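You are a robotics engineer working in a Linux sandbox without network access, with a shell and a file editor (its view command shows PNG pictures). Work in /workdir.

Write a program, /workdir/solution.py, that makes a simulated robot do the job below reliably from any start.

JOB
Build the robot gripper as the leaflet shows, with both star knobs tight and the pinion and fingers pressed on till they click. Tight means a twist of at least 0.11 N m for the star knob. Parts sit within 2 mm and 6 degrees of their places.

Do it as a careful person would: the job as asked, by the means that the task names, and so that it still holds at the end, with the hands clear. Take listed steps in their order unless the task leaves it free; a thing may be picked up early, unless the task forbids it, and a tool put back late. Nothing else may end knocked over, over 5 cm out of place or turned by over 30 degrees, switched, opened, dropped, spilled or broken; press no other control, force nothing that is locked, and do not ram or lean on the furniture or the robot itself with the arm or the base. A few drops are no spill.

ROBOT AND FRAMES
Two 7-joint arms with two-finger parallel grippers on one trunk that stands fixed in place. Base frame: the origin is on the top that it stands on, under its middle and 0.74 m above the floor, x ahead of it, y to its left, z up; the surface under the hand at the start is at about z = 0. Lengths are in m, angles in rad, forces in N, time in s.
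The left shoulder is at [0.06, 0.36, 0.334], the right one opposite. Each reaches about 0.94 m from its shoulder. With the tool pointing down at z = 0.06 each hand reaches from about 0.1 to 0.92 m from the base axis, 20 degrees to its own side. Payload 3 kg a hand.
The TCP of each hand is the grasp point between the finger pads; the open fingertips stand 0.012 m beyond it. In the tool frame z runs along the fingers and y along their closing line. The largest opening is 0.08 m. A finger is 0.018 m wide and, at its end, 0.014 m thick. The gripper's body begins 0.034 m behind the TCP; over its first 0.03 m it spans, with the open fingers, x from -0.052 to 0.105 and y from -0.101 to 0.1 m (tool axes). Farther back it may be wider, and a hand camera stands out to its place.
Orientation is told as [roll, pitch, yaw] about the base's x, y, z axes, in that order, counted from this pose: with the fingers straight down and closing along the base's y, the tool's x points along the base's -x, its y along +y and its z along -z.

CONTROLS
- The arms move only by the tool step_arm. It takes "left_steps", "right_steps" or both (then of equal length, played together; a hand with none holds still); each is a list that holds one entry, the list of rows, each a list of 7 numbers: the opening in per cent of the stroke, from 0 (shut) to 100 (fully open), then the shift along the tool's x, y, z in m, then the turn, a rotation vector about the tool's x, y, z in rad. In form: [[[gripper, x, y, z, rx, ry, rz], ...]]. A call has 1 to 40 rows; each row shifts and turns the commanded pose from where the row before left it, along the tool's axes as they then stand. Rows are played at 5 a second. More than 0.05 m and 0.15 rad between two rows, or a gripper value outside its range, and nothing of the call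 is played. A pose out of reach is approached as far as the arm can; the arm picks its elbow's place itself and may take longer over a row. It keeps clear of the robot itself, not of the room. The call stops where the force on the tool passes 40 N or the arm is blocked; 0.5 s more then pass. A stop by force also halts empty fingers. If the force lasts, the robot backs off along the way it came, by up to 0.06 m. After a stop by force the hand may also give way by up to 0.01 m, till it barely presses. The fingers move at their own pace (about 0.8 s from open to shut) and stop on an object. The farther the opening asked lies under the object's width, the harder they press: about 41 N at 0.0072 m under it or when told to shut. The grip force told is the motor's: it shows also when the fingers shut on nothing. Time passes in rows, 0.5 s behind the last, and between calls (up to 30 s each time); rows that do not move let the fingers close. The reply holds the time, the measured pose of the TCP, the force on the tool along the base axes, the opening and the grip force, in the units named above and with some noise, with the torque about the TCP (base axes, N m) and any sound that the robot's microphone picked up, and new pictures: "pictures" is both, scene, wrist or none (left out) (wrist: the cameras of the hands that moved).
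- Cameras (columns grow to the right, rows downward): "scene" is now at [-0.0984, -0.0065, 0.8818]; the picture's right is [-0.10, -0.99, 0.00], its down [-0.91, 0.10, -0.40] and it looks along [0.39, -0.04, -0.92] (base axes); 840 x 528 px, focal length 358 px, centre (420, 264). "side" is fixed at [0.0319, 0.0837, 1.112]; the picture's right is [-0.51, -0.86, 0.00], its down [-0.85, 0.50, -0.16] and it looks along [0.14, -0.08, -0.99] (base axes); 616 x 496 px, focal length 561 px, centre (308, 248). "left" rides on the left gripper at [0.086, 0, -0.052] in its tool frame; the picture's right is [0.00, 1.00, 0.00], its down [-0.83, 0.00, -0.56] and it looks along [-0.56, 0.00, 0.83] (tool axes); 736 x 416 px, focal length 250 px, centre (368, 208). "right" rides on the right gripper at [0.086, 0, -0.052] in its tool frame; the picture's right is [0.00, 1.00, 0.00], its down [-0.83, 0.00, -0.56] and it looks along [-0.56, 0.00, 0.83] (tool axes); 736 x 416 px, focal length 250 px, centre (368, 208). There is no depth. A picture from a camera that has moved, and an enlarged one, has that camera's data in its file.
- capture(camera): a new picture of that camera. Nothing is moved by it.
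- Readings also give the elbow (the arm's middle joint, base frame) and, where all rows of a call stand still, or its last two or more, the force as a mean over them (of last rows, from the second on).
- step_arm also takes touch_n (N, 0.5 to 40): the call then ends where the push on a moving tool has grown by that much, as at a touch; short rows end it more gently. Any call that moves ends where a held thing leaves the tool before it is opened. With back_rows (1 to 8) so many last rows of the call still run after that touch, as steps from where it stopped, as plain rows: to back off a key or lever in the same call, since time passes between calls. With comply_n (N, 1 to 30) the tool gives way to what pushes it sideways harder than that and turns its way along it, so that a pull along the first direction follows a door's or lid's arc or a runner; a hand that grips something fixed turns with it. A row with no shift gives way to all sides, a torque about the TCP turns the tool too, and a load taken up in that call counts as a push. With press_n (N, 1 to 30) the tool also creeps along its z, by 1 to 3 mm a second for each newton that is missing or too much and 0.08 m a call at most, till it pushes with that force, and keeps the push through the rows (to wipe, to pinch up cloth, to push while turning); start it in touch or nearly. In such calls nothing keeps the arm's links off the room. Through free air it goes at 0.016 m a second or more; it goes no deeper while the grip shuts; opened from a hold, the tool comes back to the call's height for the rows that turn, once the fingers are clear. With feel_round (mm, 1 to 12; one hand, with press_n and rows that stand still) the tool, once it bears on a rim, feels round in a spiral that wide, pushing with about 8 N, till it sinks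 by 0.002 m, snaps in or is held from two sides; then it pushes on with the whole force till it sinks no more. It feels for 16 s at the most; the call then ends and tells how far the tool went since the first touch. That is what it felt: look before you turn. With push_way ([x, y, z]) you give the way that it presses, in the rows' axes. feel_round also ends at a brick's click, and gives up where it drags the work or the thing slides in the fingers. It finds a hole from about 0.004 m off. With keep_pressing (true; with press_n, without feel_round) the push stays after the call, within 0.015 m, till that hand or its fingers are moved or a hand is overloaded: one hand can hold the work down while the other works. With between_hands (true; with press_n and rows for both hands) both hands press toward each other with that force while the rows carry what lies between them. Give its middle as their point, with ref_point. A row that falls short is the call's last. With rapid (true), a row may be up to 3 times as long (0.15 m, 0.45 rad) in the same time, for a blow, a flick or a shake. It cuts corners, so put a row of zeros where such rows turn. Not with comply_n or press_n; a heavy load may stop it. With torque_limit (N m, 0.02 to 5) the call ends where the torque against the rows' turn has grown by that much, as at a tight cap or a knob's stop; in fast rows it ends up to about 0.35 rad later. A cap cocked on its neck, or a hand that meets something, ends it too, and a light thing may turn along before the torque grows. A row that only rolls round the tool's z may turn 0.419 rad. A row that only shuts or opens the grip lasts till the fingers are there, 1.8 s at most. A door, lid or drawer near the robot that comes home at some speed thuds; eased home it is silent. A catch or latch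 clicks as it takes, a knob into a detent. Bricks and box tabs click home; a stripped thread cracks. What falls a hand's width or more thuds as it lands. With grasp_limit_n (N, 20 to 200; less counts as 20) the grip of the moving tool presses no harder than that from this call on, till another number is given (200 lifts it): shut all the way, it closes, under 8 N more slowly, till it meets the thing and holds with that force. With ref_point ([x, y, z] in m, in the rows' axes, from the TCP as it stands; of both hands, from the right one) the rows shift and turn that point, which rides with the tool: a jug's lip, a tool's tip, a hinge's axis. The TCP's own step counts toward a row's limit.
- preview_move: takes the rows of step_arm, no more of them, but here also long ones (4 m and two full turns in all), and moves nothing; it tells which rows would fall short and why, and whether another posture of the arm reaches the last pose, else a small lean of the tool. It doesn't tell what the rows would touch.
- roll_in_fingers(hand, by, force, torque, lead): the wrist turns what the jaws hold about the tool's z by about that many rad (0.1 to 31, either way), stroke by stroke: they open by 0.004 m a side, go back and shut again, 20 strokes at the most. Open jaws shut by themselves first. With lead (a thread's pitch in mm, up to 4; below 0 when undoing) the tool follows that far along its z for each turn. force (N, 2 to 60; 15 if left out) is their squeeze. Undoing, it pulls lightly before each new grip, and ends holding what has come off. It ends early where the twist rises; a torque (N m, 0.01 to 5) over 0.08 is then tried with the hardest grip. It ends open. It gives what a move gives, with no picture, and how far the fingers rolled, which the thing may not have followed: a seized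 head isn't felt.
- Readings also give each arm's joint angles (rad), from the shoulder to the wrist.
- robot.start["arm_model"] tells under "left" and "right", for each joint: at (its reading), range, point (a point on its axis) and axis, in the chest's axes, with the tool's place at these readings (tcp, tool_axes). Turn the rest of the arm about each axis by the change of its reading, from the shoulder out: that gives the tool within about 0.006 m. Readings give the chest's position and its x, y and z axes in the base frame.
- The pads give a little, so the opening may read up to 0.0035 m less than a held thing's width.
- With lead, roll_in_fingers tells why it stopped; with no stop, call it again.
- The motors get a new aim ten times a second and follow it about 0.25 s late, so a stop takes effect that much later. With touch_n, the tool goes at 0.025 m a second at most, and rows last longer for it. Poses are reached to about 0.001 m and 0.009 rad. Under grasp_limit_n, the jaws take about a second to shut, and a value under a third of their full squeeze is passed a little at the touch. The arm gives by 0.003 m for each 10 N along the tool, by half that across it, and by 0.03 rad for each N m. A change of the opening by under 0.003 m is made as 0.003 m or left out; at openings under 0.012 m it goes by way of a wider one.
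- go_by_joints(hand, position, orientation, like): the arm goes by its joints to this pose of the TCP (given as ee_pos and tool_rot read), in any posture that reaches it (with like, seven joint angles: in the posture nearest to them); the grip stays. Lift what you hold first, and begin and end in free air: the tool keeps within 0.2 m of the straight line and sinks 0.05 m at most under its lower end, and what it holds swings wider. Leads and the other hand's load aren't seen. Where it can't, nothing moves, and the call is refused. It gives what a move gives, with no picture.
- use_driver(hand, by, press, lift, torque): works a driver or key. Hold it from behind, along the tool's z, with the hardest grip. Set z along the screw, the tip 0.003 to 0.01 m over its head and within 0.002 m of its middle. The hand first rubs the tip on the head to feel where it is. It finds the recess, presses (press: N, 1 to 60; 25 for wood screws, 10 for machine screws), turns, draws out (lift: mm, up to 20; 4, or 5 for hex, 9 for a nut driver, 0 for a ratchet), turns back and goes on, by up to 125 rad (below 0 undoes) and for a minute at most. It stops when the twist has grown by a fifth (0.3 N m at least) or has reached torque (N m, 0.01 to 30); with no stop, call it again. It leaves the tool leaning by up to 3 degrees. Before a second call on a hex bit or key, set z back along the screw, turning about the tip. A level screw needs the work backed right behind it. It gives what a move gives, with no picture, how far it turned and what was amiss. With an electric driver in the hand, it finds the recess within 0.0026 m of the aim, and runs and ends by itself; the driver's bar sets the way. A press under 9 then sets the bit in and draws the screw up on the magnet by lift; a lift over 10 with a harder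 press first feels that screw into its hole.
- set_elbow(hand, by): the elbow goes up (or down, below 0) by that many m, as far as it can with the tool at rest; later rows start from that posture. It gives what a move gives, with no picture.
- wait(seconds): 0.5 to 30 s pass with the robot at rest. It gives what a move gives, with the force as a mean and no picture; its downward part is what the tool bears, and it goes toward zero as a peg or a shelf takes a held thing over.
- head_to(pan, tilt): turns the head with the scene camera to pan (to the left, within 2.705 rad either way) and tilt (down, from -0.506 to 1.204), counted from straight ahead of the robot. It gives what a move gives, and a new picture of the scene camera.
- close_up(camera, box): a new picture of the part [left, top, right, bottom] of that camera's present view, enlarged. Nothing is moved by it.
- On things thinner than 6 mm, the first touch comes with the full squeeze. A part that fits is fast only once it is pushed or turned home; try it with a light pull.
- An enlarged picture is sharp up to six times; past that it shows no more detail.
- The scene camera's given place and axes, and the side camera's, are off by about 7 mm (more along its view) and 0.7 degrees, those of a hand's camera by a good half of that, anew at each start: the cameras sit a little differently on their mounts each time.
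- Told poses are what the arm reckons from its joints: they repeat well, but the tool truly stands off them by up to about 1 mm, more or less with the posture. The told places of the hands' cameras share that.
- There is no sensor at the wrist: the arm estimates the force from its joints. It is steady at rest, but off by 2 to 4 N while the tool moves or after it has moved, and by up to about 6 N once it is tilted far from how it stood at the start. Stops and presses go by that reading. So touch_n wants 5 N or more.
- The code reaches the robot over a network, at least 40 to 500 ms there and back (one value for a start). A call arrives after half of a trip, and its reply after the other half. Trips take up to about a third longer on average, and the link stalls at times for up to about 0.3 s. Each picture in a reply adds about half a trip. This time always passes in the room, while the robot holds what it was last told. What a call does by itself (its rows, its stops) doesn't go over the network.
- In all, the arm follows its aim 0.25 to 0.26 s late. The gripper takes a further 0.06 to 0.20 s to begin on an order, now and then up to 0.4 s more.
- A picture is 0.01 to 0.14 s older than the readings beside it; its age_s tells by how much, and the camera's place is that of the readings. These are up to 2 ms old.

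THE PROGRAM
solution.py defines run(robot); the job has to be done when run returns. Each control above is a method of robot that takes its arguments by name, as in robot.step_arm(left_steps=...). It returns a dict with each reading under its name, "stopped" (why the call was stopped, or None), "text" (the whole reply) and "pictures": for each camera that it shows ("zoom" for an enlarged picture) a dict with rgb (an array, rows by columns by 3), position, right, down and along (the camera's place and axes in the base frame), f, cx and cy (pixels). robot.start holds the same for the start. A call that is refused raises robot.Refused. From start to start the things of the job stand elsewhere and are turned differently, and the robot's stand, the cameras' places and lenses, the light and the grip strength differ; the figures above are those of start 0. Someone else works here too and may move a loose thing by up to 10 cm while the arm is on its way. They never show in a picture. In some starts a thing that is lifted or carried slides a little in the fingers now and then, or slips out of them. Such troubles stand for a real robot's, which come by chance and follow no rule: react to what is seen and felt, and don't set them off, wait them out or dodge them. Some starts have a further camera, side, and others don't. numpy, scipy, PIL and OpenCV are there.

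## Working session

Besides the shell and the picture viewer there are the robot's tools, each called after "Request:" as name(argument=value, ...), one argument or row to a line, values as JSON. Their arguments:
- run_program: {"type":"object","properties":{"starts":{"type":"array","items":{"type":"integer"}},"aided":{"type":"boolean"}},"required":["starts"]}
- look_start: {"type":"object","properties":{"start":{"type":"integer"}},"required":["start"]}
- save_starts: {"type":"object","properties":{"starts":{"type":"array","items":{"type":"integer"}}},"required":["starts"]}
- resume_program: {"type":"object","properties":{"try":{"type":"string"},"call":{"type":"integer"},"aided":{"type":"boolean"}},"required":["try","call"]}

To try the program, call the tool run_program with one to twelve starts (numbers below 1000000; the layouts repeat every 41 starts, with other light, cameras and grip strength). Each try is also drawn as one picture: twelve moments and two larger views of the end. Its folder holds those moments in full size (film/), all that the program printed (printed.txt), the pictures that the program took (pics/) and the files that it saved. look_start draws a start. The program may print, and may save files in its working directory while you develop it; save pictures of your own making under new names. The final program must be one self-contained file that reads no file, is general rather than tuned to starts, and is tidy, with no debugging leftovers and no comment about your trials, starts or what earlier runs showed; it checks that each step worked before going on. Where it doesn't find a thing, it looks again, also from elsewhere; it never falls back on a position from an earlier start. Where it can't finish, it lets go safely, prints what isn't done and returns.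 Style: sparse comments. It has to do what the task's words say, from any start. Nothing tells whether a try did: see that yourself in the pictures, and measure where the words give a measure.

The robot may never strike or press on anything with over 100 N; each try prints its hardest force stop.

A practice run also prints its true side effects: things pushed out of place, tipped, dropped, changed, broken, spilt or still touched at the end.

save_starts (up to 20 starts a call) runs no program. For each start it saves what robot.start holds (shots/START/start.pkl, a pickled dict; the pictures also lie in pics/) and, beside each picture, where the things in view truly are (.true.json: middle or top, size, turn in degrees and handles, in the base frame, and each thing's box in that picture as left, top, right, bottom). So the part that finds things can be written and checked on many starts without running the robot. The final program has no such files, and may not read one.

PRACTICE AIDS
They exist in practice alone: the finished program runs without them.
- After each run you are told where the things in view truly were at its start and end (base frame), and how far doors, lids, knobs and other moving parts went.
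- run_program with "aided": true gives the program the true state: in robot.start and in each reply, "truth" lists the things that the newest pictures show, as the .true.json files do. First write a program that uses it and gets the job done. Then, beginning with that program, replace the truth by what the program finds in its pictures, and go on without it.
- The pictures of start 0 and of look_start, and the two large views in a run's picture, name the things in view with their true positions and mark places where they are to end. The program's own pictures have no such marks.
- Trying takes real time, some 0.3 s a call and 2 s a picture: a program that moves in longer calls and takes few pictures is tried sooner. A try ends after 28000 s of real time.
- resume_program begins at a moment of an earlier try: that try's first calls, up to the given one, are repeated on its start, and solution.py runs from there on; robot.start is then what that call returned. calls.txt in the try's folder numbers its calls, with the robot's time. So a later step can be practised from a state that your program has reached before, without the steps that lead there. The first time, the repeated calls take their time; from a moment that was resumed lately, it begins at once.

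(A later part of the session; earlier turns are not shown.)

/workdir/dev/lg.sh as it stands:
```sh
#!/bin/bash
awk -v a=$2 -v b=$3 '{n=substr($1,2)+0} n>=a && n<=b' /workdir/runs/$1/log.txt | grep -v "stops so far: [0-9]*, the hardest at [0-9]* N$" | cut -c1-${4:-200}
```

```bash
cd /workdir; dev/lg.sh 035_start79 70 175 220 | head -90
```

```text
[70 t148]    rows 2 miss [-0.   0.1  0.1  0.   0.   0. ] F [ 0.1 -0.3  0.7] w 0.0489
[71 t150]    rows 8 miss [ 0.5 -0.2 -0.1  0.   0.   0. ] F [ 0.6 -1.1 -1.9] w 0.0489
[72 t151]    rows 3 miss [-0.1 -0.5 -0.6  0.   0.   0. ] F [-0.2 -1.9 -1.9] w 0.0489
[72 t151] site [0.24  0.06  0.031] -1.57 2.7587872655285883
[73 t155]    swing right [ 0.27 -0.14  0.08 -2.41 -0.49  1.77  1.13] miss 0.015 0.5 
[74 t158]    swing right [-0.7  -0.45  0.   -2.35  0.    1.4   0.8 ] miss 0.023 0.5 
[75 t159]    swing left [ 0.02 -0.32 -0.16 -2.62 -0.07  2.05 -1.48] miss 0.005 1.2 
[76 t162]    swing left [-0.64 -0.19 -0.34 -2.88 -0.14  2.7  -2.15] miss 0.015 0.8 
[77 t162] identify body left [np.float64(0.4)] [ 3.5  5.4 -0. ] up [0. 0. 1.] z -0.0
[78 t164]    swing left [-0.78 -0.14 -0.19 -2.83 -0.06  2.69 -1.7 ] miss 0.034 0.7 
[80 t168]    swing left [-0.86 -0.19 -0.29 -2.88 -0.13  2.7   0.8 ] miss 0.043 0.4 
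[82 t170]    swing left [-0.87 -0.24 -0.28 -2.93 -0.15  2.7   1.35] miss 0.034 0.3 
[83 t170]   calibration view 0.57 [ 1.   0.3  5.4 26.8 -6.6 -2.3]
[83 t170]   calibration view 0.74 [ 3.  -0.5  6.9  2.6 -0.3  0.2]
[83 t170]   calibration view 0.72 [ 4.8 -5.9  6.9 -7.8  2.4  0.1]
[83 t170]   calibration view 0.73 [ 3.4 -5.9  6.7 -6.3  4.4 -1. ]
[83 t170]   mount [-0.8  -5.03  4.27  6.24  5.21 -7.4 ] residual 0.141
[83 t170]   calibration view 0.74 [ 0.1 -0.1  0.1 -2.6 -0.9 -0.6]
[83 t170]   calibration view 0.74 [-0.1 -0.2  0.2 -3.6  0.1 -0.5]
[83 t170]   calibration view 0.72 [-0.1 -0.2  0.2 -2.2  5.2 -0.5]
[83 t170]   calibration view 0.73 [ 0.   0.2  0.  -0.2  4.  -1.7]
[83 t170]   mount [-0.64 -5.24  4.34  5.02  4.48 -8.  ] residual 0.114
[83 t170]   calibration view 0.74 [ 0.  -0.   0.  -1.1 -1.1 -0.6]
[83 t170]   calibration view 0.74 [-0.1 -0.1  0.1 -2.4 -0.8 -0.5]
[83 t170]   calibration view 0.72 [-0.1 -0.3  0.1 -3.8  5.5 -0.6]
[83 t170]   calibration view 0.73 [-0.   0.1 -0.1 -1.4  5.  -1.7]
[83 t170]   mount [-0.64 -5.24  4.34  5.02  4.48 -7.99] residual 0.114
[84 t170] identify body left [np.float64(0.78), np.float64(0.64)] [ 0.1 -0.  -0. ] up [0. 0. 1.] z -0.0
[84 t170] ## fitting a servo
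[85 t177]    rows 2 miss [-0.3 -0.1 -0.  -0.7  1.1 -0.6] F [ 0.4  1.2 -1.1] w 0.0319
[86 t179]    swing left [-0.1  -0.34 -0.13 -2.64 -0.07  2.05  0.27] miss 0.005 0.8 
[87 t181]    swing left [ 0.7  -0.45  0.   -2.35  0.    1.4  -0.8 ] miss 0.023 0.9 
[88 t184]    swing right [-0.09 -0.15 -0.42 -2.45 -1.41  2.53 -0.48] miss 0.009 0.6 
[89 t187]    swing right [ 0.49  0.16 -0.81 -2.55 -2.81  3.67 -1.76] miss 0.084 0.4 
[90 t188]    swing right [ 0.33  0.21 -0.71 -2.68 -2.73  3.48 -1.85] miss 0.019 0.5 
[91 t188] identify servo right [np.float64(0.71), np.float64(0.37), np.float64(0.4)] [ 7.5 -0.   0.7] up [0. 0. 1.] z 0.1
[92 t188]   refit carton 0.3 [ 18.  -4. -40.]
[93 t194]    rows 18 miss [ 0.6 -0.4  0.1 -3.  -2.   2.8] F [-1.4 -0.3 -0.1] w 0.0319
[94 t194]   low 0.42 [-0.1 -0.5  0.   0.   0.   2. ] joint [-0.1 -0.1  0.4  0.   0.   5.5]
[95 t195]    rows 2 miss [ 0.6 -0.3  0.  -3.  -2.   2.8] F [-1.2 -0.2  0.2] w 0.0193
[96 t195]   shut servo 0.0193 0.37 [ 0.4  0.8  0.   0.   0.  -9.6] hold [ 0.8  0.7  0.5  2.6 -1.3 -1.3]
[97 t196]    rows 4 miss [ 0.2 -0.7 -0.6 -3.  -0.   2.8] F [-0.8 -0.1 -1. ] w 0.0193
[97 t196] REFUSED go_by_joints it found no way there; nothing moved
[97 t196]    by rows [ 0.39  0.22 -0.77 -2.66 -2.67  3.49 -1.91] [ 0.6   0.2  -0.21 -2.59 -1.4   3.08 -0.73]
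[98 t201]    rows 20 miss [ 0.5 -0.7 -0.2  0.9  0.4 -2.1] F [ 0.  -0.9  0.3] w 0.0193
[99 t204]    swing right [ 0.8   0.18  0.36 -2.51 -0.14  2.67  0.45] miss 0.039 0.3 
[100 t204] identify body right [np.float64(0.72), np.float64(0.6)] [ 1.5  2.3 -0. ] up [0. 0. 1.] z -0.0
[101 t208]    rows 11 miss [-0.2  0.4 -0.1 -0.4 -3.7 -1.6] F [-0.5 -0.9 -1.5] w 0.0193
[102 t208]   held servo 0.35 0.4 0.2 [ 0.1 -0.  -0.3  0.2 10.1  3.7] w 0.0193
[103 t208]   low 0.67 [ 0.  -0.2  0.   0.   0.   0.2] joint [ 0.  -0.1 -0.   0.   0.   0.2]
[104 t210]    rows 3 miss [ 0.3  0.2 -0.3 -2.4 -3.7 -1.4] F [ 0.1 -0.6  0. ] w 0.0193
[105 t212]       > step_arm {'touch_n': 12} stopped in row 7 (right hand): the force on the tool changed by as much as was asked; the commanded pose now lies on the row's line, as far along as the tool got
[105 t212]    rows 14 miss [ -0.1  -0.  -18.2   0.6  -7.7   0.6] F [-0.4 -0.4 -1. ] w 0.0193
[105 t212]   in servo 0 0 [-0.3  0.1 26.7  0.6  7.7 -0.6] [-0.4 -0.4 -1. ]
[106 t213]    rows 3 miss [ 0.1  0.4 -0.3  0.6  6.3  0.6] F [-2.  -0.1 -2.1] w 0.0193
[107 t215]       > step_arm {'touch_n': 12} stopped in row 6 (right hand): the force on the tool changed by as much as was asked; the commanded pose now lies on the row's line, as far along as the tool got
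[107 t215]    rows 14 miss [  1.   -0.2 -17.6   0.6   8.3  -1.4] F [-1.6  0.5  0.4] w 0.0193
[107 t215]   in servo 1.2 0 [ 2.6  0.2 26.1  0.6 -8.3  1.4] [-1.6  0.5  0.4]
[108 t216]    rows 3 miss [-0.5  0.7  0.4  0.6 -0.7 -1.4] F [ 0.3  1.8 -2. ] w 0.0193
[109 t218]       > step_arm {'touch_n': 12} stopped in row 6 (right hand): the force on the tool changed by as much as was asked; the commanded pose now lies on the row's line, as far along as the tool got
[109 t218]    rows 14 miss [ -1.    0.4 -18.1   0.6  -0.7  -1.4] F [-0.6  0.7  1.4] w 0.0193
[109 t218]   in servo -1.2 0 [-2.2 -0.4 26.6  0.6  0.7  1.4] [-0.6  0.7  1.4]
[110 t219]    rows 3 miss [ 0.1  0.   0.1  0.6 -1.7  4.6] F [-1.4 -0.5 -0.7] w 0.0193
[111 t220]       > step_arm {'touch_n': 12} stopped in row 6 (right hand): the force on the tool changed by as much as was asked; the commanded pose now lies on the row's line, as far along as the tool got
[111 t220]    rows 14 miss [ -0.6  -0.  -18.    0.6   0.3   4.6] F [ 0.7 -1.8 -0.1] w 0.0193
[111 t220]   in servo 0 1.2 [-0.6 -1.1 26.5  0.6 -0.3 -4.6] [ 0.7 -1.8 -0.1]
[112 t222]    rows 3 miss [ 0.9  0.5  0.2 -4.4 -1.7 -0.4] F [-0.4  2.3 -1.4] w 0.0193
[113 t224]       > step_arm {'touch_n': 12} stopped in row 6 (right hand): the force on the tool changed by as much as was asked; the commanded pose now lies on the row's line, as far along as the tool got
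[113 t224]    rows 14 miss [  0.7  -0.  -17.9  -2.4  -7.7  -0.4] F [1.3 0.5 1.4] w 0.0193
[113 t224]   in servo 0 -1.2 [ 0.4  1.2 26.4 -2.4  7.7  0.4] [1.3 0.5 1.4]
[114 t225]    rows 3 miss [ 0.1  0.3  0.3 -2.4  8.3 -0.3] F [-0.4 -0.4 -1.1] w 0.0193
[115 t226]       > step_arm {'touch_n': 12} stopped in row 6 (right hand): the force on the tool changed by as much as was asked; the commanded pose now lies on the row's line, as far along as the tool got
[115 t226]    rows 14 miss [  0.9  -0.1 -16.3  -2.4   8.3  -0.3] F [-1.1  0.6 -0.4] w 0.0193
[115 t226]   in servo 2.4 0 [ 3.7  0.1 24.8 -2.4 -8.3  0.4] [-1.1  0.6 -0.4]
[116 t228]    rows 3 miss [-0.9 -0.   0.2  5.6 -0.7 -0.4] F [-2.3 -1.7 -0.1] w 0.0193
[117 t230]       > step_arm {'touch_n': 12} stopped in row 7 (right hand): the force on the tool changed by as much as was asked; the commanded pose now lies on the row's line, as far along as the tool got
[117 t230]    rows 14 miss [ -0.9   0.5 -17.8   4.6  -5.7  -2.4] F [ 0.3 -1.2 -2. ] w 0.0193
[117 t230]   in servo -2.4 0 [-3.5 -0.3 26.3  4.6  5.7  2.4] [ 0.3 -1.2 -2. ]
[117 t230] TROUBLE Trouble("the servo doesn't go in") 
[118 t231]    rows 3 miss [-0.5  0.1  0.4  0.   0.   0. ] F [-0.2 -0.7 -2. ] w 0.0193
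[120 t233]    swing right [ 0.76  0.5   0.21 -2.01 -0.17  2.49  0.3 ] miss 0.036 0.5 
[121 t236]    rows 12 miss [-0.1  0.3 -0.7 -1.4 -2.7  1.1] F [-1.2  0.3 -2.3] w 0.0193
[122 t239]       > step_arm {'touch_n': 6} stopped in row 11 (right hand): the force on the tool changed by as much as was asked; the commanded pose now lies on the row's line, as far along as the tool got
[122 t239]    rows 11 miss [-0.3 -0.  -2.9 -1.4 -0.7  1.1] F [-2.5  1.4  1.1] w 0.0193
[122 t239]   put servo [-0.3 -0.  -0.9 -1.4 -0.7  1.1] height 0.9 [-2.5  1.4  1.1]
[123 t240]    rows 2 miss [ 0.  -0.   0.1  0.   0.   0. ] F [-2.3  1.6  0.6] w 0.0323
[124 t242]    rows 3 miss [ 0.5  0.3  0.6  0.  -0.   2. ] F [ 0.   1.6 -1.9] w 0.0323
[125 t242]    swing right [ 0.76  0.5   0.21 -2.01 -0.17  2.49  0.3 ] miss 0.011 0.6 
[126 t242] identify servo right [np.float64(0.47), np.float64(0.43), np.float64(0.47)] [0.  4.7 0.1] up [0. 0. 1.] z 0.1
[127 t247]    rows 13 miss [-0.4  0.2  0.7 -4.  -0.   1.2] F [ 0.7 -0.6  0.9] w 0.0323
```

```bash
cd /workdir/dev; timeout 400 python mc.py -r 0 12 2>&1 | cut -c1-260 | tail -30
```

```text
ok 0 L0 n11 finger [ 0.183 -0.057] up [0. 0. 1.] tip90 0s | 
ok 1 L1 n7 cover [ 0.419 -0.255] up [0. 0. 1.] clutter44 4s | shift cover True  [0.46 0.22] 4s
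ok 2 L2 n11 finger [ 0.334 -0.187] up [ 0.  -0.9 -0.4] body116 3s | shift finger True up [ 0.46 -0.05] 3s
ok 3 L3 n11 finger [ 0.217 -0.205] up [ 0.  -0.9 -0.4] clutter72 5s | shift finger True  [ 0.22 -0.07] 3s | shift finger True up [0.2  0.01] 2s
ok 4 L4 n10 finger [ 0.511 -0.384] up [ 0.  -0.9 -0.4] carton75 7s | shift finger True  [0.38 0.15] 3s | shift finger True up [0.33 0.2 ] 3s
ok 5 L5 n10 finger [0.273 0.218] up [-1.   0.  -0.1] body103 10s | shift finger True  [0.33 0.25] 5s | shift finger True up [0.2  0.19] 5s
ok 6 L6 n6 spacer [ 0.122 -0.026] up [0. 0. 1.] mast73 5s | shift spacer True  [0.2  0.04] 5s
ok 7 L7 n13 tip [ 0.268 -0.531] up [1. 0. 0.] carton117 10s | shift tip True  [ 0.31 -0.13] 4s | shift tip True up [ 0.32 -0.12] 6s
ok 8 L8 n10 finger [ 0.254 -0.122] up [-1.   0.  -0.1] body81 5s | shift finger True up [0.3  0.21] 5s
ok 9 L9 n6 spacer [0.459 0.033] up [0. 0. 1.] leaflet21 4s | shift spacer True  [0.38 0.08] 4s
ok 10 L10 n11 finger [ 0.056 -0.166] up [ 0.  -0.9 -0.4] mast123 8s | shift finger True  [ 0.18 -0.11] 5s | shift finger True up [ 0.2  -0.13] 3s
ok 11 L11 n3 rack [ 0.23  -0.022] up [ 0. -1.  0.] spacer55 4s | shift rack True up [0.2  0.12] 4s
```

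```bash
cd /workdir; (cd dev; nohup python mc.py -r 12 500 > /tmp/mc1.log 2>&1 &); dev/lg.sh 035_start79 0 70 200 | grep -v "rows\|seen" | head -70; dev/lg.sh 035_start79 126 160 200 | grep -v "rows" | head -40
```

```text
[43 t0] ## finding the kit
[43 t0] TROUBLE Lost('resumed') 
[44 t90] search body [ 0.1  -0.17  0.  ]
[45 t93]    swing right [ 0.09 -0.31  0.24 -2.65  0.08  1.79 -0.8 ] miss 0.047 0.6 
[46 t96]    swing right [-0.7  -0.45  0.   -2.35  0.    1.4   0.8 ] miss 0.046 0.5 
[54 t98] site [ 0.026 -0.136  0.028] 1.43 None
[54 t98]   shift body 30 390 5 [np.float64(11.0), np.float64(11.1), np.float64(8.3), np.float64(11.2), np.float64(11.3)]
[56 t122]    swing right [-0.03 -0.25  0.26 -2.58 -1.41  2.46  0.68] miss 0.015 0.5 
[57 t124]    swing right [ 0.6  -0.05  0.55 -2.81 -2.81  3.53  0.55] miss 0.114 0.5 
[58 t126]    swing right [ 0.84 -0.19  0.63 -2.89 -2.54  3.32  0.25] miss 0.022 0.4 
[59 t126] identify body right [np.float64(0.41), np.float64(0.33)] [  7.2 -12.    0.3] up [ 0. -1.  0.] z 28.3
[61 t130]   low 0.5 [-0.2 -0.4  0.   0.   0.   0.5] joint [-0.2 -0.4 -0.1  0.   0.  -0.4]
[63 t131]   shut body 0.0359 0.47 [-0.2  0.  -0.   0.   1.3 -0. ] hold [-0.5 -0.2  0.1 -1.9  3.3 -0.8]
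[65 t134]    swing right [ 0.85 -0.27  0.13 -2.82 -2.72  3.52 -0.05] miss 0.031 0.5 
[65 t134] REFUSED go_by_joints it found no way there; nothing moved
[67 t141]    swing right [ 1.29  0.21  0.06 -2.46 -1.03  2.2   1.5 ] miss 0.05 0.4 
[69 t147]       > step_arm {'touch_n': 6} stopped in row 11 (right hand): the force on the tool changed by as much as was asked; the commanded pose now lies on the row's line, as far along as the tool
[69 t147]   put body [ 0.  -0.3 -0.5 -2.6 -4.8 -0.4] height 0.6 [ 0.  -0.8  1.4]
[126 t242] identify servo right [np.float64(0.47), np.float64(0.43), np.float64(0.47)] [0.  4.7 0.1] up [0. 0. 1.] z 0.1
[128 t247]   low 0.37 [ 0.1 -0.2  0.   0.   0.  -2.8] joint [ 0.   0.1 -0.2  0.   0.  -1. ]
[130 t248]   shut servo 0.0195 0.38 [  0.1   1.3   0.    0.    0.  -16.5] hold [  3.6   1.1   0.7   4.2  -1.7 -15.3]
[132 t251]    swing right [ 0.87  0.18  0.29 -2.5  -0.11  2.67  0.45] miss 0.051 0.8 
[133 t251] identify body right [np.float64(0.72), np.float64(0.6)] [ 0.2 -0.1  0.2] up [0. 0. 1.] z 0.2
[135 t255]   held servo 0.37 0.38 0.5 [ 0.8  0.2 -1.3  0.4  2.1 -9.5] w 0.0195
[136 t255]   low 0.66 [-0.3 -1.3  0.   0.   0.   0.4] joint [-0.1 -0.5 -0.4  0.   0.  -0.9]
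[138 t258]       > step_arm {'touch_n': 12} stopped in row 7 (right hand): the force on the tool changed by as much as was asked; the commanded pose now lies on the row's line, as far along as the too
[138 t258]   in servo 0 0 [ 0.6  0.4 24.7  2.2 -5.7 -4. ] [ 1.1 -2.3  0.7]
[140 t262]       > step_arm {'touch_n': 12} stopped in row 7 (right hand): the force on the tool changed by as much as was asked; the commanded pose now lies on the row's line, as far along as the too
[140 t262]   in servo 1.2 0 [ 1.1 -0.4 24.1 -6.9  5.1  5.1] [-1.3 -0.4  0.4]
[142 t265]       > step_arm {'touch_n': 12} stopped in row 7 (right hand): the force on the tool changed by as much as was asked; the commanded pose now lies on the row's line, as far along as the too
[142 t265]   in servo -1.2 0 [-2.  -0.2 25.5  7.1  7.4 -4. ] [-0.5 -0.3 -0.8]
[144 t268]       > step_arm {'touch_n': 12} stopped in row 6 (right hand): the force on the tool changed by as much as was asked; the commanded pose now lies on the row's line, as far along as the too
[144 t268]   in servo 0 1.2 [ 0.6 -1.2 25.1 -4.7 -8.8  3. ] [ 0.2 -0.4  0.2]
[146 t271]       > step_arm {'touch_n': 12} stopped in row 7 (right hand): the force on the tool changed by as much as was asked; the commanded pose now lies on the row's line, as far along as the too
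[146 t271]   in servo 0 -1.2 [ 0.8  0.9 24.2  2.2  0.3  0. ] [-0.8 -2.3 -0.1]
[148 t276]   in servo 2.4 0 [ 0.9  0.2  8.3 -4.9  2.2  0.1] [-1.7 -0.6 -1. ]
[151 t278] identify body right [np.float64(0.65)] [ 0.  -0.2  0.4] up [0. 0. 1.] z 0.2
[151 t278]   member servo 0.43 [-0.3  0.2  0.2  0.   0.  -1.3]
[152 t281]    swing right [ 0.04 -0.13  0.18 -2.42 -0.07  2.03  0.63] miss 0.03 0.9 
[153 t283]    swing right [-0.7  -0.45  0.   -2.35  0.    1.4   0.8 ] miss 0.023 1.0 
```

```bash
cd /workdir; cat src/20_fit.py src/25_find.py
```

```text
# ---------------------------------------------------------------- fitting models to pictures

class View:
    """A picture, its camera's true pose (x right, y down, z along) and the shapes that screen things in it."""

    def __init__(self, picture, mount=np.zeros(6), tool=None, screens=()):
        self.rgb, self.tool, self.screens, self.maps = picture["rgb"], tool, list(screens), {}
        self.told = pose(picture["position"], Rotation.from_matrix(
            np.c_[picture["right"], picture["down"], picture["along"]]).as_matrix())
        self.f, self.c = picture["f"], np.array([picture["cx"], picture["cy"]]) - 0.5
        self.size = np.array(self.rgb.shape[1::-1])
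        self.lab = cv2.cvtColor(cv2.GaussianBlur(self.rgb.astype(np.float32) / 255, (0, 0), 0.9), cv2.COLOR_RGB2LAB)
        self.remount(mount)
        self.slack = 0.03

    def remount(self, mount):
        self.T = nudge(self.told, mount)
        self.eye = self.T[:3, 3]

    def project(self, P):
        Q = (np.asarray(P) - self.eye) @ self.T[:3, :3]
        return self.c + self.f * Q[..., :2] / np.maximum(Q[..., 2:], 1e-3)

    def ground(self, uv, z=0.0):
        """Where the rays through these pixels meet the height z."""
        q = (np.asarray(uv, float) - self.c) / self.f
        D = q[..., :1] * self.T[:3, 0] + q[..., 1:] * self.T[:3, 1] + self.T[:3, 2]
        return self.eye + D * (z - self.eye[2]) / np.minimum(D[..., 2:], -1e-3)

    def scale(self, P):
        """Pixels per metre at P."""
        return self.f / np.maximum((np.asarray(P) - self.eye) @ self.T[:3, 2], 1e-3)

    def shows(self, uv, margin=0.0):
        return ((uv > margin) & (uv < self.size - 1 - margin)).all(-1)

    def edges(self, shape, T, margin=4):
        """The model's visible samples: index, pixel, direction across the edge and weight."""
        idx = shape.outline(T, self.eye, self.screens)
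        P = put(T, shape.P[idx])
        uv = self.project(P)
        along = self.project(P + 1e-4 * shape.tangent[idx] @ T[:3, :3].T) - uv
        weight = shape.length[idx] * np.minimum(1, np.linalg.norm(along, axis=1) / (1e-4 * self.scale(P)))
        keep = self.shows(uv, margin)
        return idx[keep], uv[keep], (unit(along)[:, ::-1] * [1, -1])[keep], weight[keep]


class Match:
    """The picture edges found within reach of a model's edges."""

    def __init__(self, view, shape, T, reach):
        idx, uv, normal, weight = view.edges(shape, T)
        self.view, self.total, self.px = view, weight.sum(), float(view.scale(put(T, shape.middle)))
        window = max(reach * self.px, 1.5)
        s = np.arange(-math.ceil(window) - 2, math.ceil(window) + 2.1, 0.5)
        strength = np.zeros((len(idx), len(s) - 2))
        if len(idx):
            line = uv[:, None] + s[:, None] * normal[:, None]
            side = (normal[:, ::-1] * [1, -1])[:, None]
            colour = sum(cv2.remap(view.lab, (line + k * side).astype(np.float32), None, cv2.INTER_CUBIC,
                                   borderMode=cv2.BORDER_REPLICATE) for k in (-1.5, 0, 1.5)) / 3
            strength = np.linalg.norm(colour[:, 2:] - colour[:, :-2], axis=2)
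        a, b, c, s = strength[:, :-2], strength[:, 1:-1], strength[:, 2:], s[2:-2]
        merit = np.where((b >= a) & (b > c) & (np.abs(s) <= window + 0.5), b / (b + 2) * np.exp(-(s / window) ** 2), 0)
        rows, k = np.arange(len(idx)), merit.argmax(1)
        a, b, c = a[rows, k], b[rows, k], c[rows, k]
        shift = s[k] + 0.25 * (a - c) / np.minimum(a - 2 * b + c, -1e-6)
        ok = (merit[rows, k] > 0) & (b > 0.45)
        self.idx, self.P, self.normal = idx[ok], shape.P[idx[ok]], normal[ok]
        self.level = ((uv * normal).sum(1) + shift)[ok]
        self.weight = (weight * b ** 2 / (b ** 2 + 1))[ok]

    def errors(self, T):
        return ((self.view.project(put(T, self.P)) * self.normal).sum(1) - self.level) / self.px

    def support(self, T, tolerance=0.15 * MM):
        return float(self.weight @ np.exp(-(self.errors(T) / max(tolerance, 0.8 / self.px)) ** 2))


def solve(errors, weight, x, sigma, tolerance, rounds=3):
    """Robust least squares, with x held near 0 by a prior of that sigma."""
    free = np.flatnonzero(sigma)
    for _ in range(rounds):
        e = errors(x)
        J = np.stack([(errors(x + 1e-6 * (np.arange(len(x)) == i)) - e) / 1e-6 for i in free], 1)
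        w = weight / (1 + (e / tolerance) ** 2) ** 2 / (0.25 * MM) ** 2
        prior = 1 / np.asarray(sigma)[free] ** 2
        x = x.copy()
        x[free] -= np.linalg.solve(J.T * w @ J + np.diag(prior), J.T @ (w * e) + prior * x[free])
    return x


def refine(views, shape, T0, sigma, start=None, reaches=(0.9, 0.5, 0.3, 0.2)):
    """The pose near T0 that best fits the edges, and the share of the model's edges that it explains."""
    x = np.zeros(6) if start is None else offset(T0, start) * (np.asarray(sigma) > 0)
    for reach in np.array(reaches) * MM:
        found = [Match(v, shape, nudge(T0, x), reach) for v in views]
        weight = np.concatenate([m.weight for m in found])
        if len(weight) < 10:
            return T0, 0.0
        tolerance = max(reach * 0.6, 0.7 / min(m.px for m in found))
        x = solve(lambda y: np.concatenate([m.errors(nudge(T0, y)) for m in found]), weight, x, sigma, tolerance)
    T = nudge(T0, x)
    return T, sum(m.support(T) for m in found) / sum(m.total for m in found)


def edge_maps(view, grain, P):
    """Edge strength in 8 directions, on a copy of the picture with pixels of about that grain."""
    k = min(1.0, 1.2 ** -round(math.log(grain * float(view.scale(P)), 1.2)))
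    if k not in view.maps:
        lab = cv2.resize(view.lab, None, fx=k, fy=k, interpolation=cv2.INTER_AREA)
        gx, gy = cv2.Sobel(lab, -1, 1, 0) / 8, cv2.Sobel(lab, -1, 0, 1) / 8
        xx, xy, yy = (np.einsum("ijk,ijk->ij", a, b) for a, b in ((gx, gx), (gx, gy), (gy, gy)))
        raw = np.sqrt(np.abs([xx * math.cos(a) ** 2 + xy * math.sin(2 * a) + yy * math.sin(a) ** 2
                              for a in np.arange(8) * PI / 8]))
        net = np.maximum(raw - 0.7 * np.roll(raw, 4, 0), 0)
        view.maps[k] = np.pad(net / (net + 2.5), ((0, 0), (1, 1), (1, 1)))
    return view.maps[k], k


def sweep(view, shape, T0, ranges, grain, keep):
    """Tries a grid of nudges of T0 and gives the best few distinct poses."""
    idx, uv, normal, weight = view.edges(shape, T0, margin=-20)
    if len(idx) < 10:
        return []
    pick = np.searchsorted(np.cumsum(weight), (np.arange(260) + 0.5) / 260 * weight.sum())
    P, uv, normal = shape.P[idx[pick]], uv[pick], normal[pick]
    maps, k = edge_maps(view, grain, put(T0, shape.middle))
    J = np.stack([view.project(put(nudge(T0, d), P)) - uv for d in np.eye(6) * 1e-4]) * 1e4 * k
    steps = 1.5 / np.maximum(np.sqrt((J ** 2).sum(2).mean(1)), 1e-6)
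    axes = [np.linspace(-r, r, 2 * math.ceil(r / s) + 1) for r, s in zip(ranges, steps)]
    grid = np.stack(np.meshgrid(*axes, indexing="ij"), -1).reshape(-1, 6).astype(np.float32)
    way = np.round(np.arctan2(normal[:, 1], normal[:, 0]) * 8 / PI).astype(int) % 8
    base, J = ((uv + 0.5) * k + 1).astype(np.float32), J.astype(np.float32)
    score = np.concatenate([
        maps[way, np.clip((base[:, 1] + g @ J[..., 1]).astype(np.int32), 0, maps.shape[1] - 1),
             np.clip((base[:, 0] + g @ J[..., 0]).astype(np.int32), 0, maps.shape[2] - 1)].mean(1)
        for g in np.array_split(grid, len(grid) // 2000 + 1)])
    best = []
    while len(best) < keep and score.max() > (0.8 * best[0][0] if best else 0):
        i = score.argmax()
        best.append((score[i], nudge(T0, grid[i].astype(float))))
        score[(np.abs(grid - grid[i]) <= 1.6 * steps).all(1)] = 0
    return [T for _, T in best]


def locate(view, shape, T0, ranges, sigma, grain=0.5 * MM, keep=3):
    fits = [refine([view], shape, T0, sigma, T) for T in sweep(view, shape, T0, ranges, grain, keep)]
    return max(fits, key=lambda f: f[1], default=(T0, 0.0))


def hand_eye(views, shape, T0):
    """A camera's error of mounting, and the pose of a thing on the table that it saw from several sides."""
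    def errors(x):
        return np.concatenate([m.errors(m.view.T @ inv(nudge(m.view.told, x[6:])) @ nudge(T0, x[:6])) for m in found])

    x, sigma = np.zeros(12), [0.05, 0.05, 0, 0, 0, 0.3] + [0.005] * 3 + [0.01] * 3
    for reach, lean, enough in ((0.018, 0.01, 2), (0.003, 0.003, 3), (0.002, 0.003, 3)):
        found = []
        for view in views:
            view.remount(x[6:])
            T = nudge(T0, x[:6])
            for r in (reach, 0.002):
                T, quality = locate(view, shape, T, (r, r, 0.7 * r, 0, 0, 3.5 * r), (0.02, 0.02, 0.01, lean, lean, 0.1),
                                    max(r / 15, 0.5 * MM))
            note("  calibration view", round(quality, 2), np.round(offset(nudge(T0, x[:6]), T) * 1000, 1))  #DEV
            if quality > 0.45:
                found.append(Match(view, shape, T, 0.2 * MM))
        if len(found) < enough:
            return None
        for tolerance in (0.05, 0.003, 0.001):
            x = solve(errors, np.concatenate([m.weight for m in found]) / 20, x, sigma, tolerance)
        note("  mount", np.round(x[6:] * 1000, 2), "residual", np.round(np.median(np.abs(errors(x))) * 1000, 3))  #DEV
    return (x[6:], nudge(T0, x[:6])) if np.median(np.abs(errors(x))) < 0.5 * MM else None


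# ---------------------------------------------------------------- finding things by colour and outline

PAINT = {"body": "grey pale", "servo": "grey", "pinion": "yellow", "rack": "blue", "spacer": "grey", "cover": "green",
         "knob": "grey", "finger": "orange", "tip": "red"}


def tints(view):
    L = np.log(cv2.GaussianBlur(view.rgb.astype(np.float32), (0, 0), 1.0) + 6)
    return np.dstack([L[..., 0] - L[..., 1], L[..., 2] - L[..., 1], L.mean(2)])


def table_tone(view):
    """The tint of the table between the arms."""
    P = np.array(list(itertools.product(np.linspace(0.15, 0.35, 30), np.linspace(-0.2, 0.2, 30), [0])))
    return np.median(sample(tints(view), view.project(P)), 0)


def sample(image, uv):
    h, w = image.shape[:2]
    return image[np.clip(uv[..., 1] + 0.5, 0, h - 1).astype(int), np.clip(uv[..., 0] + 0.5, 0, w - 1).astype(int)]


def colours(view, tone):
    """Masks of the colours in a picture, judged against the table."""
    F = tints(view)
    some = F[::4, ::4].reshape(-1, 3)
    for radius in (0.08, 0.05, 0.04):
        near = some[np.linalg.norm(some[:, :2] - tone[:2], axis=1) < radius]
        tone = np.median(near, 0) if len(near) > 500 else tone
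    u, v, light = np.moveaxis(F - tone, 2, 0)
    wood = (np.hypot(u - 0.01, v + 0.01) < 0.075) & (light > -1.0)
    card = ~wood & (v < -0.04) & (v > -0.4) & (u > 0.04) & (u < 0.26)
    grey = (v > 0.09) & (u > -0.35) & (u < 0.6 * v - 0.06) | (light < -1.2) & (np.abs(u) < 0.3)
    return {"wood": wood, "card": card, "brown": wood | card, "dark": light < -0.7, "dim": light < -0.1,
            "odd": (np.hypot(u, v) > 0.15) | (light < -1.0), "grey": grey, "pale": grey & (light > -0.5),
            "yellow": (v < -0.55) & (u < 0.25) & (u > -0.2), "orange": (v < -0.4) & (u > 0.25),
            "red": (u > 0.65) & (v > -0.25), "green": (u < -0.5) & (v < 0.15), "blue": (u < -0.32) & (v > 0.45),
            "purple": (u > 0.1) & (v > 0.8)}


def disc(radius):
    return cv2.getStructuringElement(cv2.MORPH_ELLIPSE, (2 * round(radius) + 1,) * 2)


def silhouette(view, shape, T, size, corner=0, k=1.0):
    mask = np.zeros(size, np.uint8)
    for lump in shape.lumps:
        uv = np.clip((view.project(put(T, lump)) - corner + 0.5) * k - 0.5, -4000, 4000)
        cv2.fillConvexPoly(mask, cv2.convexHull(np.round(uv * 16).astype(np.int32)), 1, cv2.LINE_8, 4)
    return mask


def islands(view, mask, wood, least, most, shore):
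    """The patches of the mask that lie on the table and whose area is in that range, with their places."""
    px = float(view.scale(view.ground(view.size / 2)))
    mask = cv2.morphologyEx(mask.astype(np.uint8), cv2.MORPH_CLOSE, disc(min(1.5 * MM * px, 10)))
    _, labels, stats, middles = cv2.connectedComponentsWithStats(mask)
    for n, (area, middle) in enumerate(zip(stats[1:, 4], middles[1:]), 1):
        P = view.ground(middle, 0.01)
        px = float(view.scale(P))
        if least < area / px ** 2 < most and -0.08 < P[0] < 0.72 and dist(P, view.eye) < 1.3:
            patch = (labels == n).astype(np.uint8)
            inner, outer = (cv2.dilate(patch, np.ones((2 * round(r * px) + 1,) * 2)) for r in (0.004, 0.009))
            if wood[outer > inner].sum() > shore * (outer > inner).sum():
                yield patch, P


def guesses(view, patch, P, shape, ways, spins):
    """(overlap, index of the resting way, pose) for the poses whose outline best covers the patch."""
    px = float(view.scale(P))
    k = min(1.0, 24 / (shape.radius * px))
    pad = round(2.6 * shape.radius * px)
    x, y, w, h = cv2.boundingRect(patch)
    field = cv2.resize(np.pad(patch[y:y + h, x:x + w], pad).astype(np.float32), None, fx=k, fy=k,
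                       interpolation=cv2.INTER_AREA)
    found = []
    for n, rest in enumerate(ways):
        period = 2 * PI / (spins if abs(rest[2, 2]) > 0.999 else 1)
        for yaw in np.arange(0, period - 0.01, PI / 12):
            T = pose(R=rz(yaw)) @ rest
            middle = put(T, shape.middle)
            T[:3, 3] += view.ground(view.project(P), middle[2]) - middle
            corner = view.project(P) - pad / 2
            stamp = silhouette(view, shape, T, (round(pad * k),) * 2, corner, k).astype(np.float32)
            _, common, _, place = cv2.minMaxLoc(cv2.GaussianBlur(cv2.matchTemplate(field, stamp, cv2.TM_CCORR), (3, 3), 0))
            shift = np.array(place) / k + [x - pad, y - pad] - corner
            T[:3, 3] += view.ground(view.project(P) + shift, middle[2]) - put(T, shape.middle)
            found.append((common / (field.sum() + stamp.sum() - common), n, T))
    return sorted(found, key=lambda g: -g[0])


def slide(view, shape, T, reach, spin, sink=0.0003, keep=3):
    """Fits a thing that lies on the table; a wheel on its rim may have rolled by any angle."""
    frame = pose(put(T, shape.middle))
    L = inv(frame) @ T
    rolls = np.arange(6) * PI / 3 / shape.lobes if shape.lobes and abs(T[2, 2]) < 0.5 else [0]
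    found, quality = max((locate(view, merged([(shape, L @ at(yaw=roll))]), frame, (reach, reach, 0, 0, 0, spin),
                                 (0.01, 0.01, sink, 0, 0, 2 * spin), max(0.5 * MM, reach / 12), keep) for roll in rolls),
                         key=lambda fit: fit[1])
    return found @ L, quality


def triangulate(steep, low, shape, T, spin):
    """Betters a pose found in a steep view by a second view from low down."""
    frame = pose(put(T, shape.middle))
    L = inv(frame) @ T
    shape = merged([(shape, L)])
    near, quality = locate(low, shape, frame, (0.002, 0.002, 0, 0, 0, 0), (0.003, 0.003, 0, 0, 0, spin))
    if quality < 0.15:
        return T, quality
    found = [Match(steep, shape, frame, 0.2 * MM), Match(low, shape, near, 0.2 * MM)]
    x = solve(lambda y: np.concatenate([m.errors(nudge(frame, y)) for m in found]),
              np.concatenate([m.weight / m.weight.sum() * 20 for m in found]), np.zeros(6),
              (0.01, 0.01, 0.001, 0, 0, spin), 0.002)
    note("  low", round(quality, 2), mm(offset(frame, near)), "joint", mm(x))  #DEV
    return nudge(frame, x) @ L, quality


def spot(view, masks, kind, shape=None, upright=False):
    """(merit, pose) for each part of that kind in the picture, the best first."""
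    paints = [masks[paint] for paint in PAINT[kind].split()] if shape is None else [~masks["wood"]]
    ways = RESTS[kind][:1] if upright or shape else RESTS[kind]
    shape = shape or SHAPES[kind]
    sizes = np.sort(shape.high - shape.low)
    # Bare metal mirrors the table, so a spacer's patch shows only a bit of it.
    shiny = kind == "spacer"
    limits = (sizes[0] * sizes[1] * (0.08 if shiny else 0.4), sizes[1] * sizes[2] * (1.5 if shiny else 4.5),
              0.65 if shiny else 0.35)
    found = []
    for patch, P in (island for mask in paints for island in islands(view, mask, masks["wood"], *limits)):
        dark, dim = (masks[shade][patch > 0].mean() for shade in ("dark", "dim"))
        if {"servo": dark < 0.45, "knob": dim < 0.6, "spacer": dark > 0.45}.get(kind):
            continue
        options = guesses(view, patch, P, shape, ways, 48 if shiny else SPINS.get(kind, 1))
        tried, fits = [], []
        for overlap, n, T in options:
            angles = [dist(offset(T, S)[3:]) for m, S in tried if m == n]
            if shiny:
                skip = any(not 0.3 < a < PI - 0.3 for a in angles)
            else:
                skip = overlap < max(0.45, options[0][0] - 0.15) or len(angles) == 3 or min(angles, default=1) < 0.3
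            if not skip:
                tried.append((n, T))
                spin = 0.3 * n if shiny else min(0.2, 1.2 * PI / SPINS.get(kind, 1))
                T, quality = slide(view, shape, T, 0.007 if shiny else 0.002 + shape.radius / 20, spin, keep=2)
                in_view = view.shows(view.project(put(T, shape.P))).mean()
                fits.append((quality * in_view ** 2 * (1 if shiny else min(1, overlap / 0.8)) * (1 if n else 1.1), T))
                note("      guess", kind, np.round(P[:2], 3), n, round(float(overlap), 2), round(quality, 2)) if VERBOSE else None  #DEV
        found += sorted(fits, key=lambda f: -f[0])[:1]
    found.sort(key=lambda f: -f[0])
    middles = [put(T, shape.middle) for _, T in found]
    return [f for k, f in enumerate(found) if all(dist(middles[k], P) > 0.008 for P in middles[:k])]


def paint(masks, kind):
    """Where a picture has a part's own colour."""
    dark = {"servo": masks["dark"] & ~masks["brown"] | masks["purple"], "knob": masks["grey"] & masks["dim"]}
    return dark.get(kind, masks[PAINT[kind]])


def strays(view, masks, kind, known):
    """The pixels of each patch of a part's colour that these (shape, pose) don't account for."""
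    mask, px = paint(masks, kind).astype(np.uint8), float(view.scale(view.ground(view.size / 2, 0.05)))
    mask = cv2.morphologyEx(mask, cv2.MORPH_CLOSE, disc(MM * px))
    for shape, T in known:
        mask[cv2.dilate(silhouette(view, shape, T, mask.shape), disc(MM * px)) > 0] = 0
    count, labels = cv2.connectedComponents(cv2.morphologyEx(mask, cv2.MORPH_OPEN, disc(2 * MM * px)))
    patches = [np.argwhere(labels == n)[::5, ::-1] for n in range(1, count)]
    return [uv for uv in patches if 80 * MM ** 2 < 5 * len(uv) / px ** 2 < 5 * SHAPES[kind].radius ** 2
            and (kind != "servo" or sample(masks["purple"], uv).mean() > 0.03)]


def far_edge(view, masks):
    """How far ahead the table ends and the wall begins."""
    xs, found = np.arange(0.4, 1.0, 0.004), []
    for y in np.arange(-0.5, 0.61, 0.025):
        uv = view.project(np.c_[xs, y + 0 * xs, 0 * xs])
        wood, grey = sample(masks["wood"], uv), sample(masks["grey"], uv)
        found += [xs[k] for k in range(3, len(xs) - 8) if wood[k - 3:k].all() and grey[k + 1:k + 8].all()][-1:]
    found = np.array(found)
    agreed = [x for x in found if (np.abs(found - x) < 0.015).sum() > 5]
    return np.median(found[np.abs(found - max(agreed)) < 0.03]) if agreed else 0.6


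def pairs(a, b, across, n):
    """Points on both sides of the line from a to b."""
    return np.stack([np.linspace(a, b, n) + s * np.array(across) for s in (-1, 1)], 1)


def leaflet_marks(d):
    lines = [pairs((0, -200, 0), (0, 200, 0), (-d, 0, 0), 40)]
    lines += [pairs((4, s * 210, 11), (30, s * 210, 82), (0, s * d, 0), 5) for s in (1, -1)]
    face = pairs((8, -200, 22), (8, 200, 22), (0, 0, 0), 20)
    return [(np.vstack(lines), "grey", "wood", 1.0), (face, "wood", "wood", -1.0)]


def carton_marks(d):
    ring = np.stack([lathe(27, 0, [(54.5 + s * d, 140)], 24)[0] for s in (-1, 1)], 1)
    foot = [pairs((-95, s * 105, 0), (95, s * 105, 0), (0, s * d, 0), 10) for s in (1, -1)]
    foot += [pairs((-105, -95, 0), (-105, 95, 0), (-d, 0, 0), 10)]
    return [(ring, "orange", "brown", 1.0), (np.vstack(foot), "card", "wood", 0.5)]


def probe(view, masks, marks, middle, reach, step):
    """The score and (x, y, heading) of the best place within reach for a thing whose colour changes at the marks."""
    xs, ys, yaws = (c + np.linspace(-r, r, 2 * math.ceil(r / s) + 1) for c, r, s in zip(middle, reach, step))
    places = np.array(list(itertools.product(xs, ys, [0])))
    scores = np.zeros((len(yaws), len(places)))
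    for score, yaw in zip(scores, yaws):
        for points, inner, outer, weight in marks:
            uv = view.project(places[:, None, None] + points * MM @ rz(yaw).T)
            hit = sample(masks[inner], uv[:, :, 0]) & sample(masks[outer], uv[:, :, 1]) & view.shows(uv).all(2)
            score += weight * hit.mean(1)
    k, n = np.nonzero(scores > scores.max() - 0.012)
    return scores.max(), np.median(np.c_[places[n, :2], yaws[k]], 0)


class Bulky:
    """A leaflet on its stand, or the stack of cartons."""

    def __init__(self, kind, place):
        self.kind, self.T, self.source = kind, pose((*place[:2], 0), rz(place[2])), None
        self.marks = leaflet_marks if kind == "leaflet" else carton_marks

    def boxes(self):
        if self.kind == "carton":
            return [box(self.T, -112, 112, -112, 112, 0, 140)]
        return [box(self.T @ pose(R=turn((0, 0.35, 0))), 0, 60, -210, 210, 0, 282), box(self.T, 97, 193, -210, 210, 0, 265)]

    def refit(self, view, masks):
        score, place = probe(view, masks, self.marks(3), (*self.T[:2, 3], heading(self.T)), (0.02, 0.02, 0.06),
                             (0.002, 0.004, 0.01))
        note("  refit", self.kind, round(score, 2), mm(place - (*self.T[:2, 3], heading(self.T))))  #DEV
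        if score > 0.15:
            self.T, self.source = pose((*place[:2], 0), rz(place[2])), view


def bulky_things(view, masks):
    """(score, thing) for the leaflets and cartons in a wide picture."""
    found = []
    for kind, marks, step in (("leaflet", leaflet_marks, (0.01, 0.02, 0.05)), ("carton", carton_marks, (0.015, 0.015, 0.1))):
        for y in np.arange(-1.0, 1.1, 0.25):
            score, place = probe(view, masks, marks(9), (0.47, y, 0), (0.16, 0.13, 0.2), step)
            if score > 0.35:
                found.append((score, Bulky(kind, place)))
    return found
```

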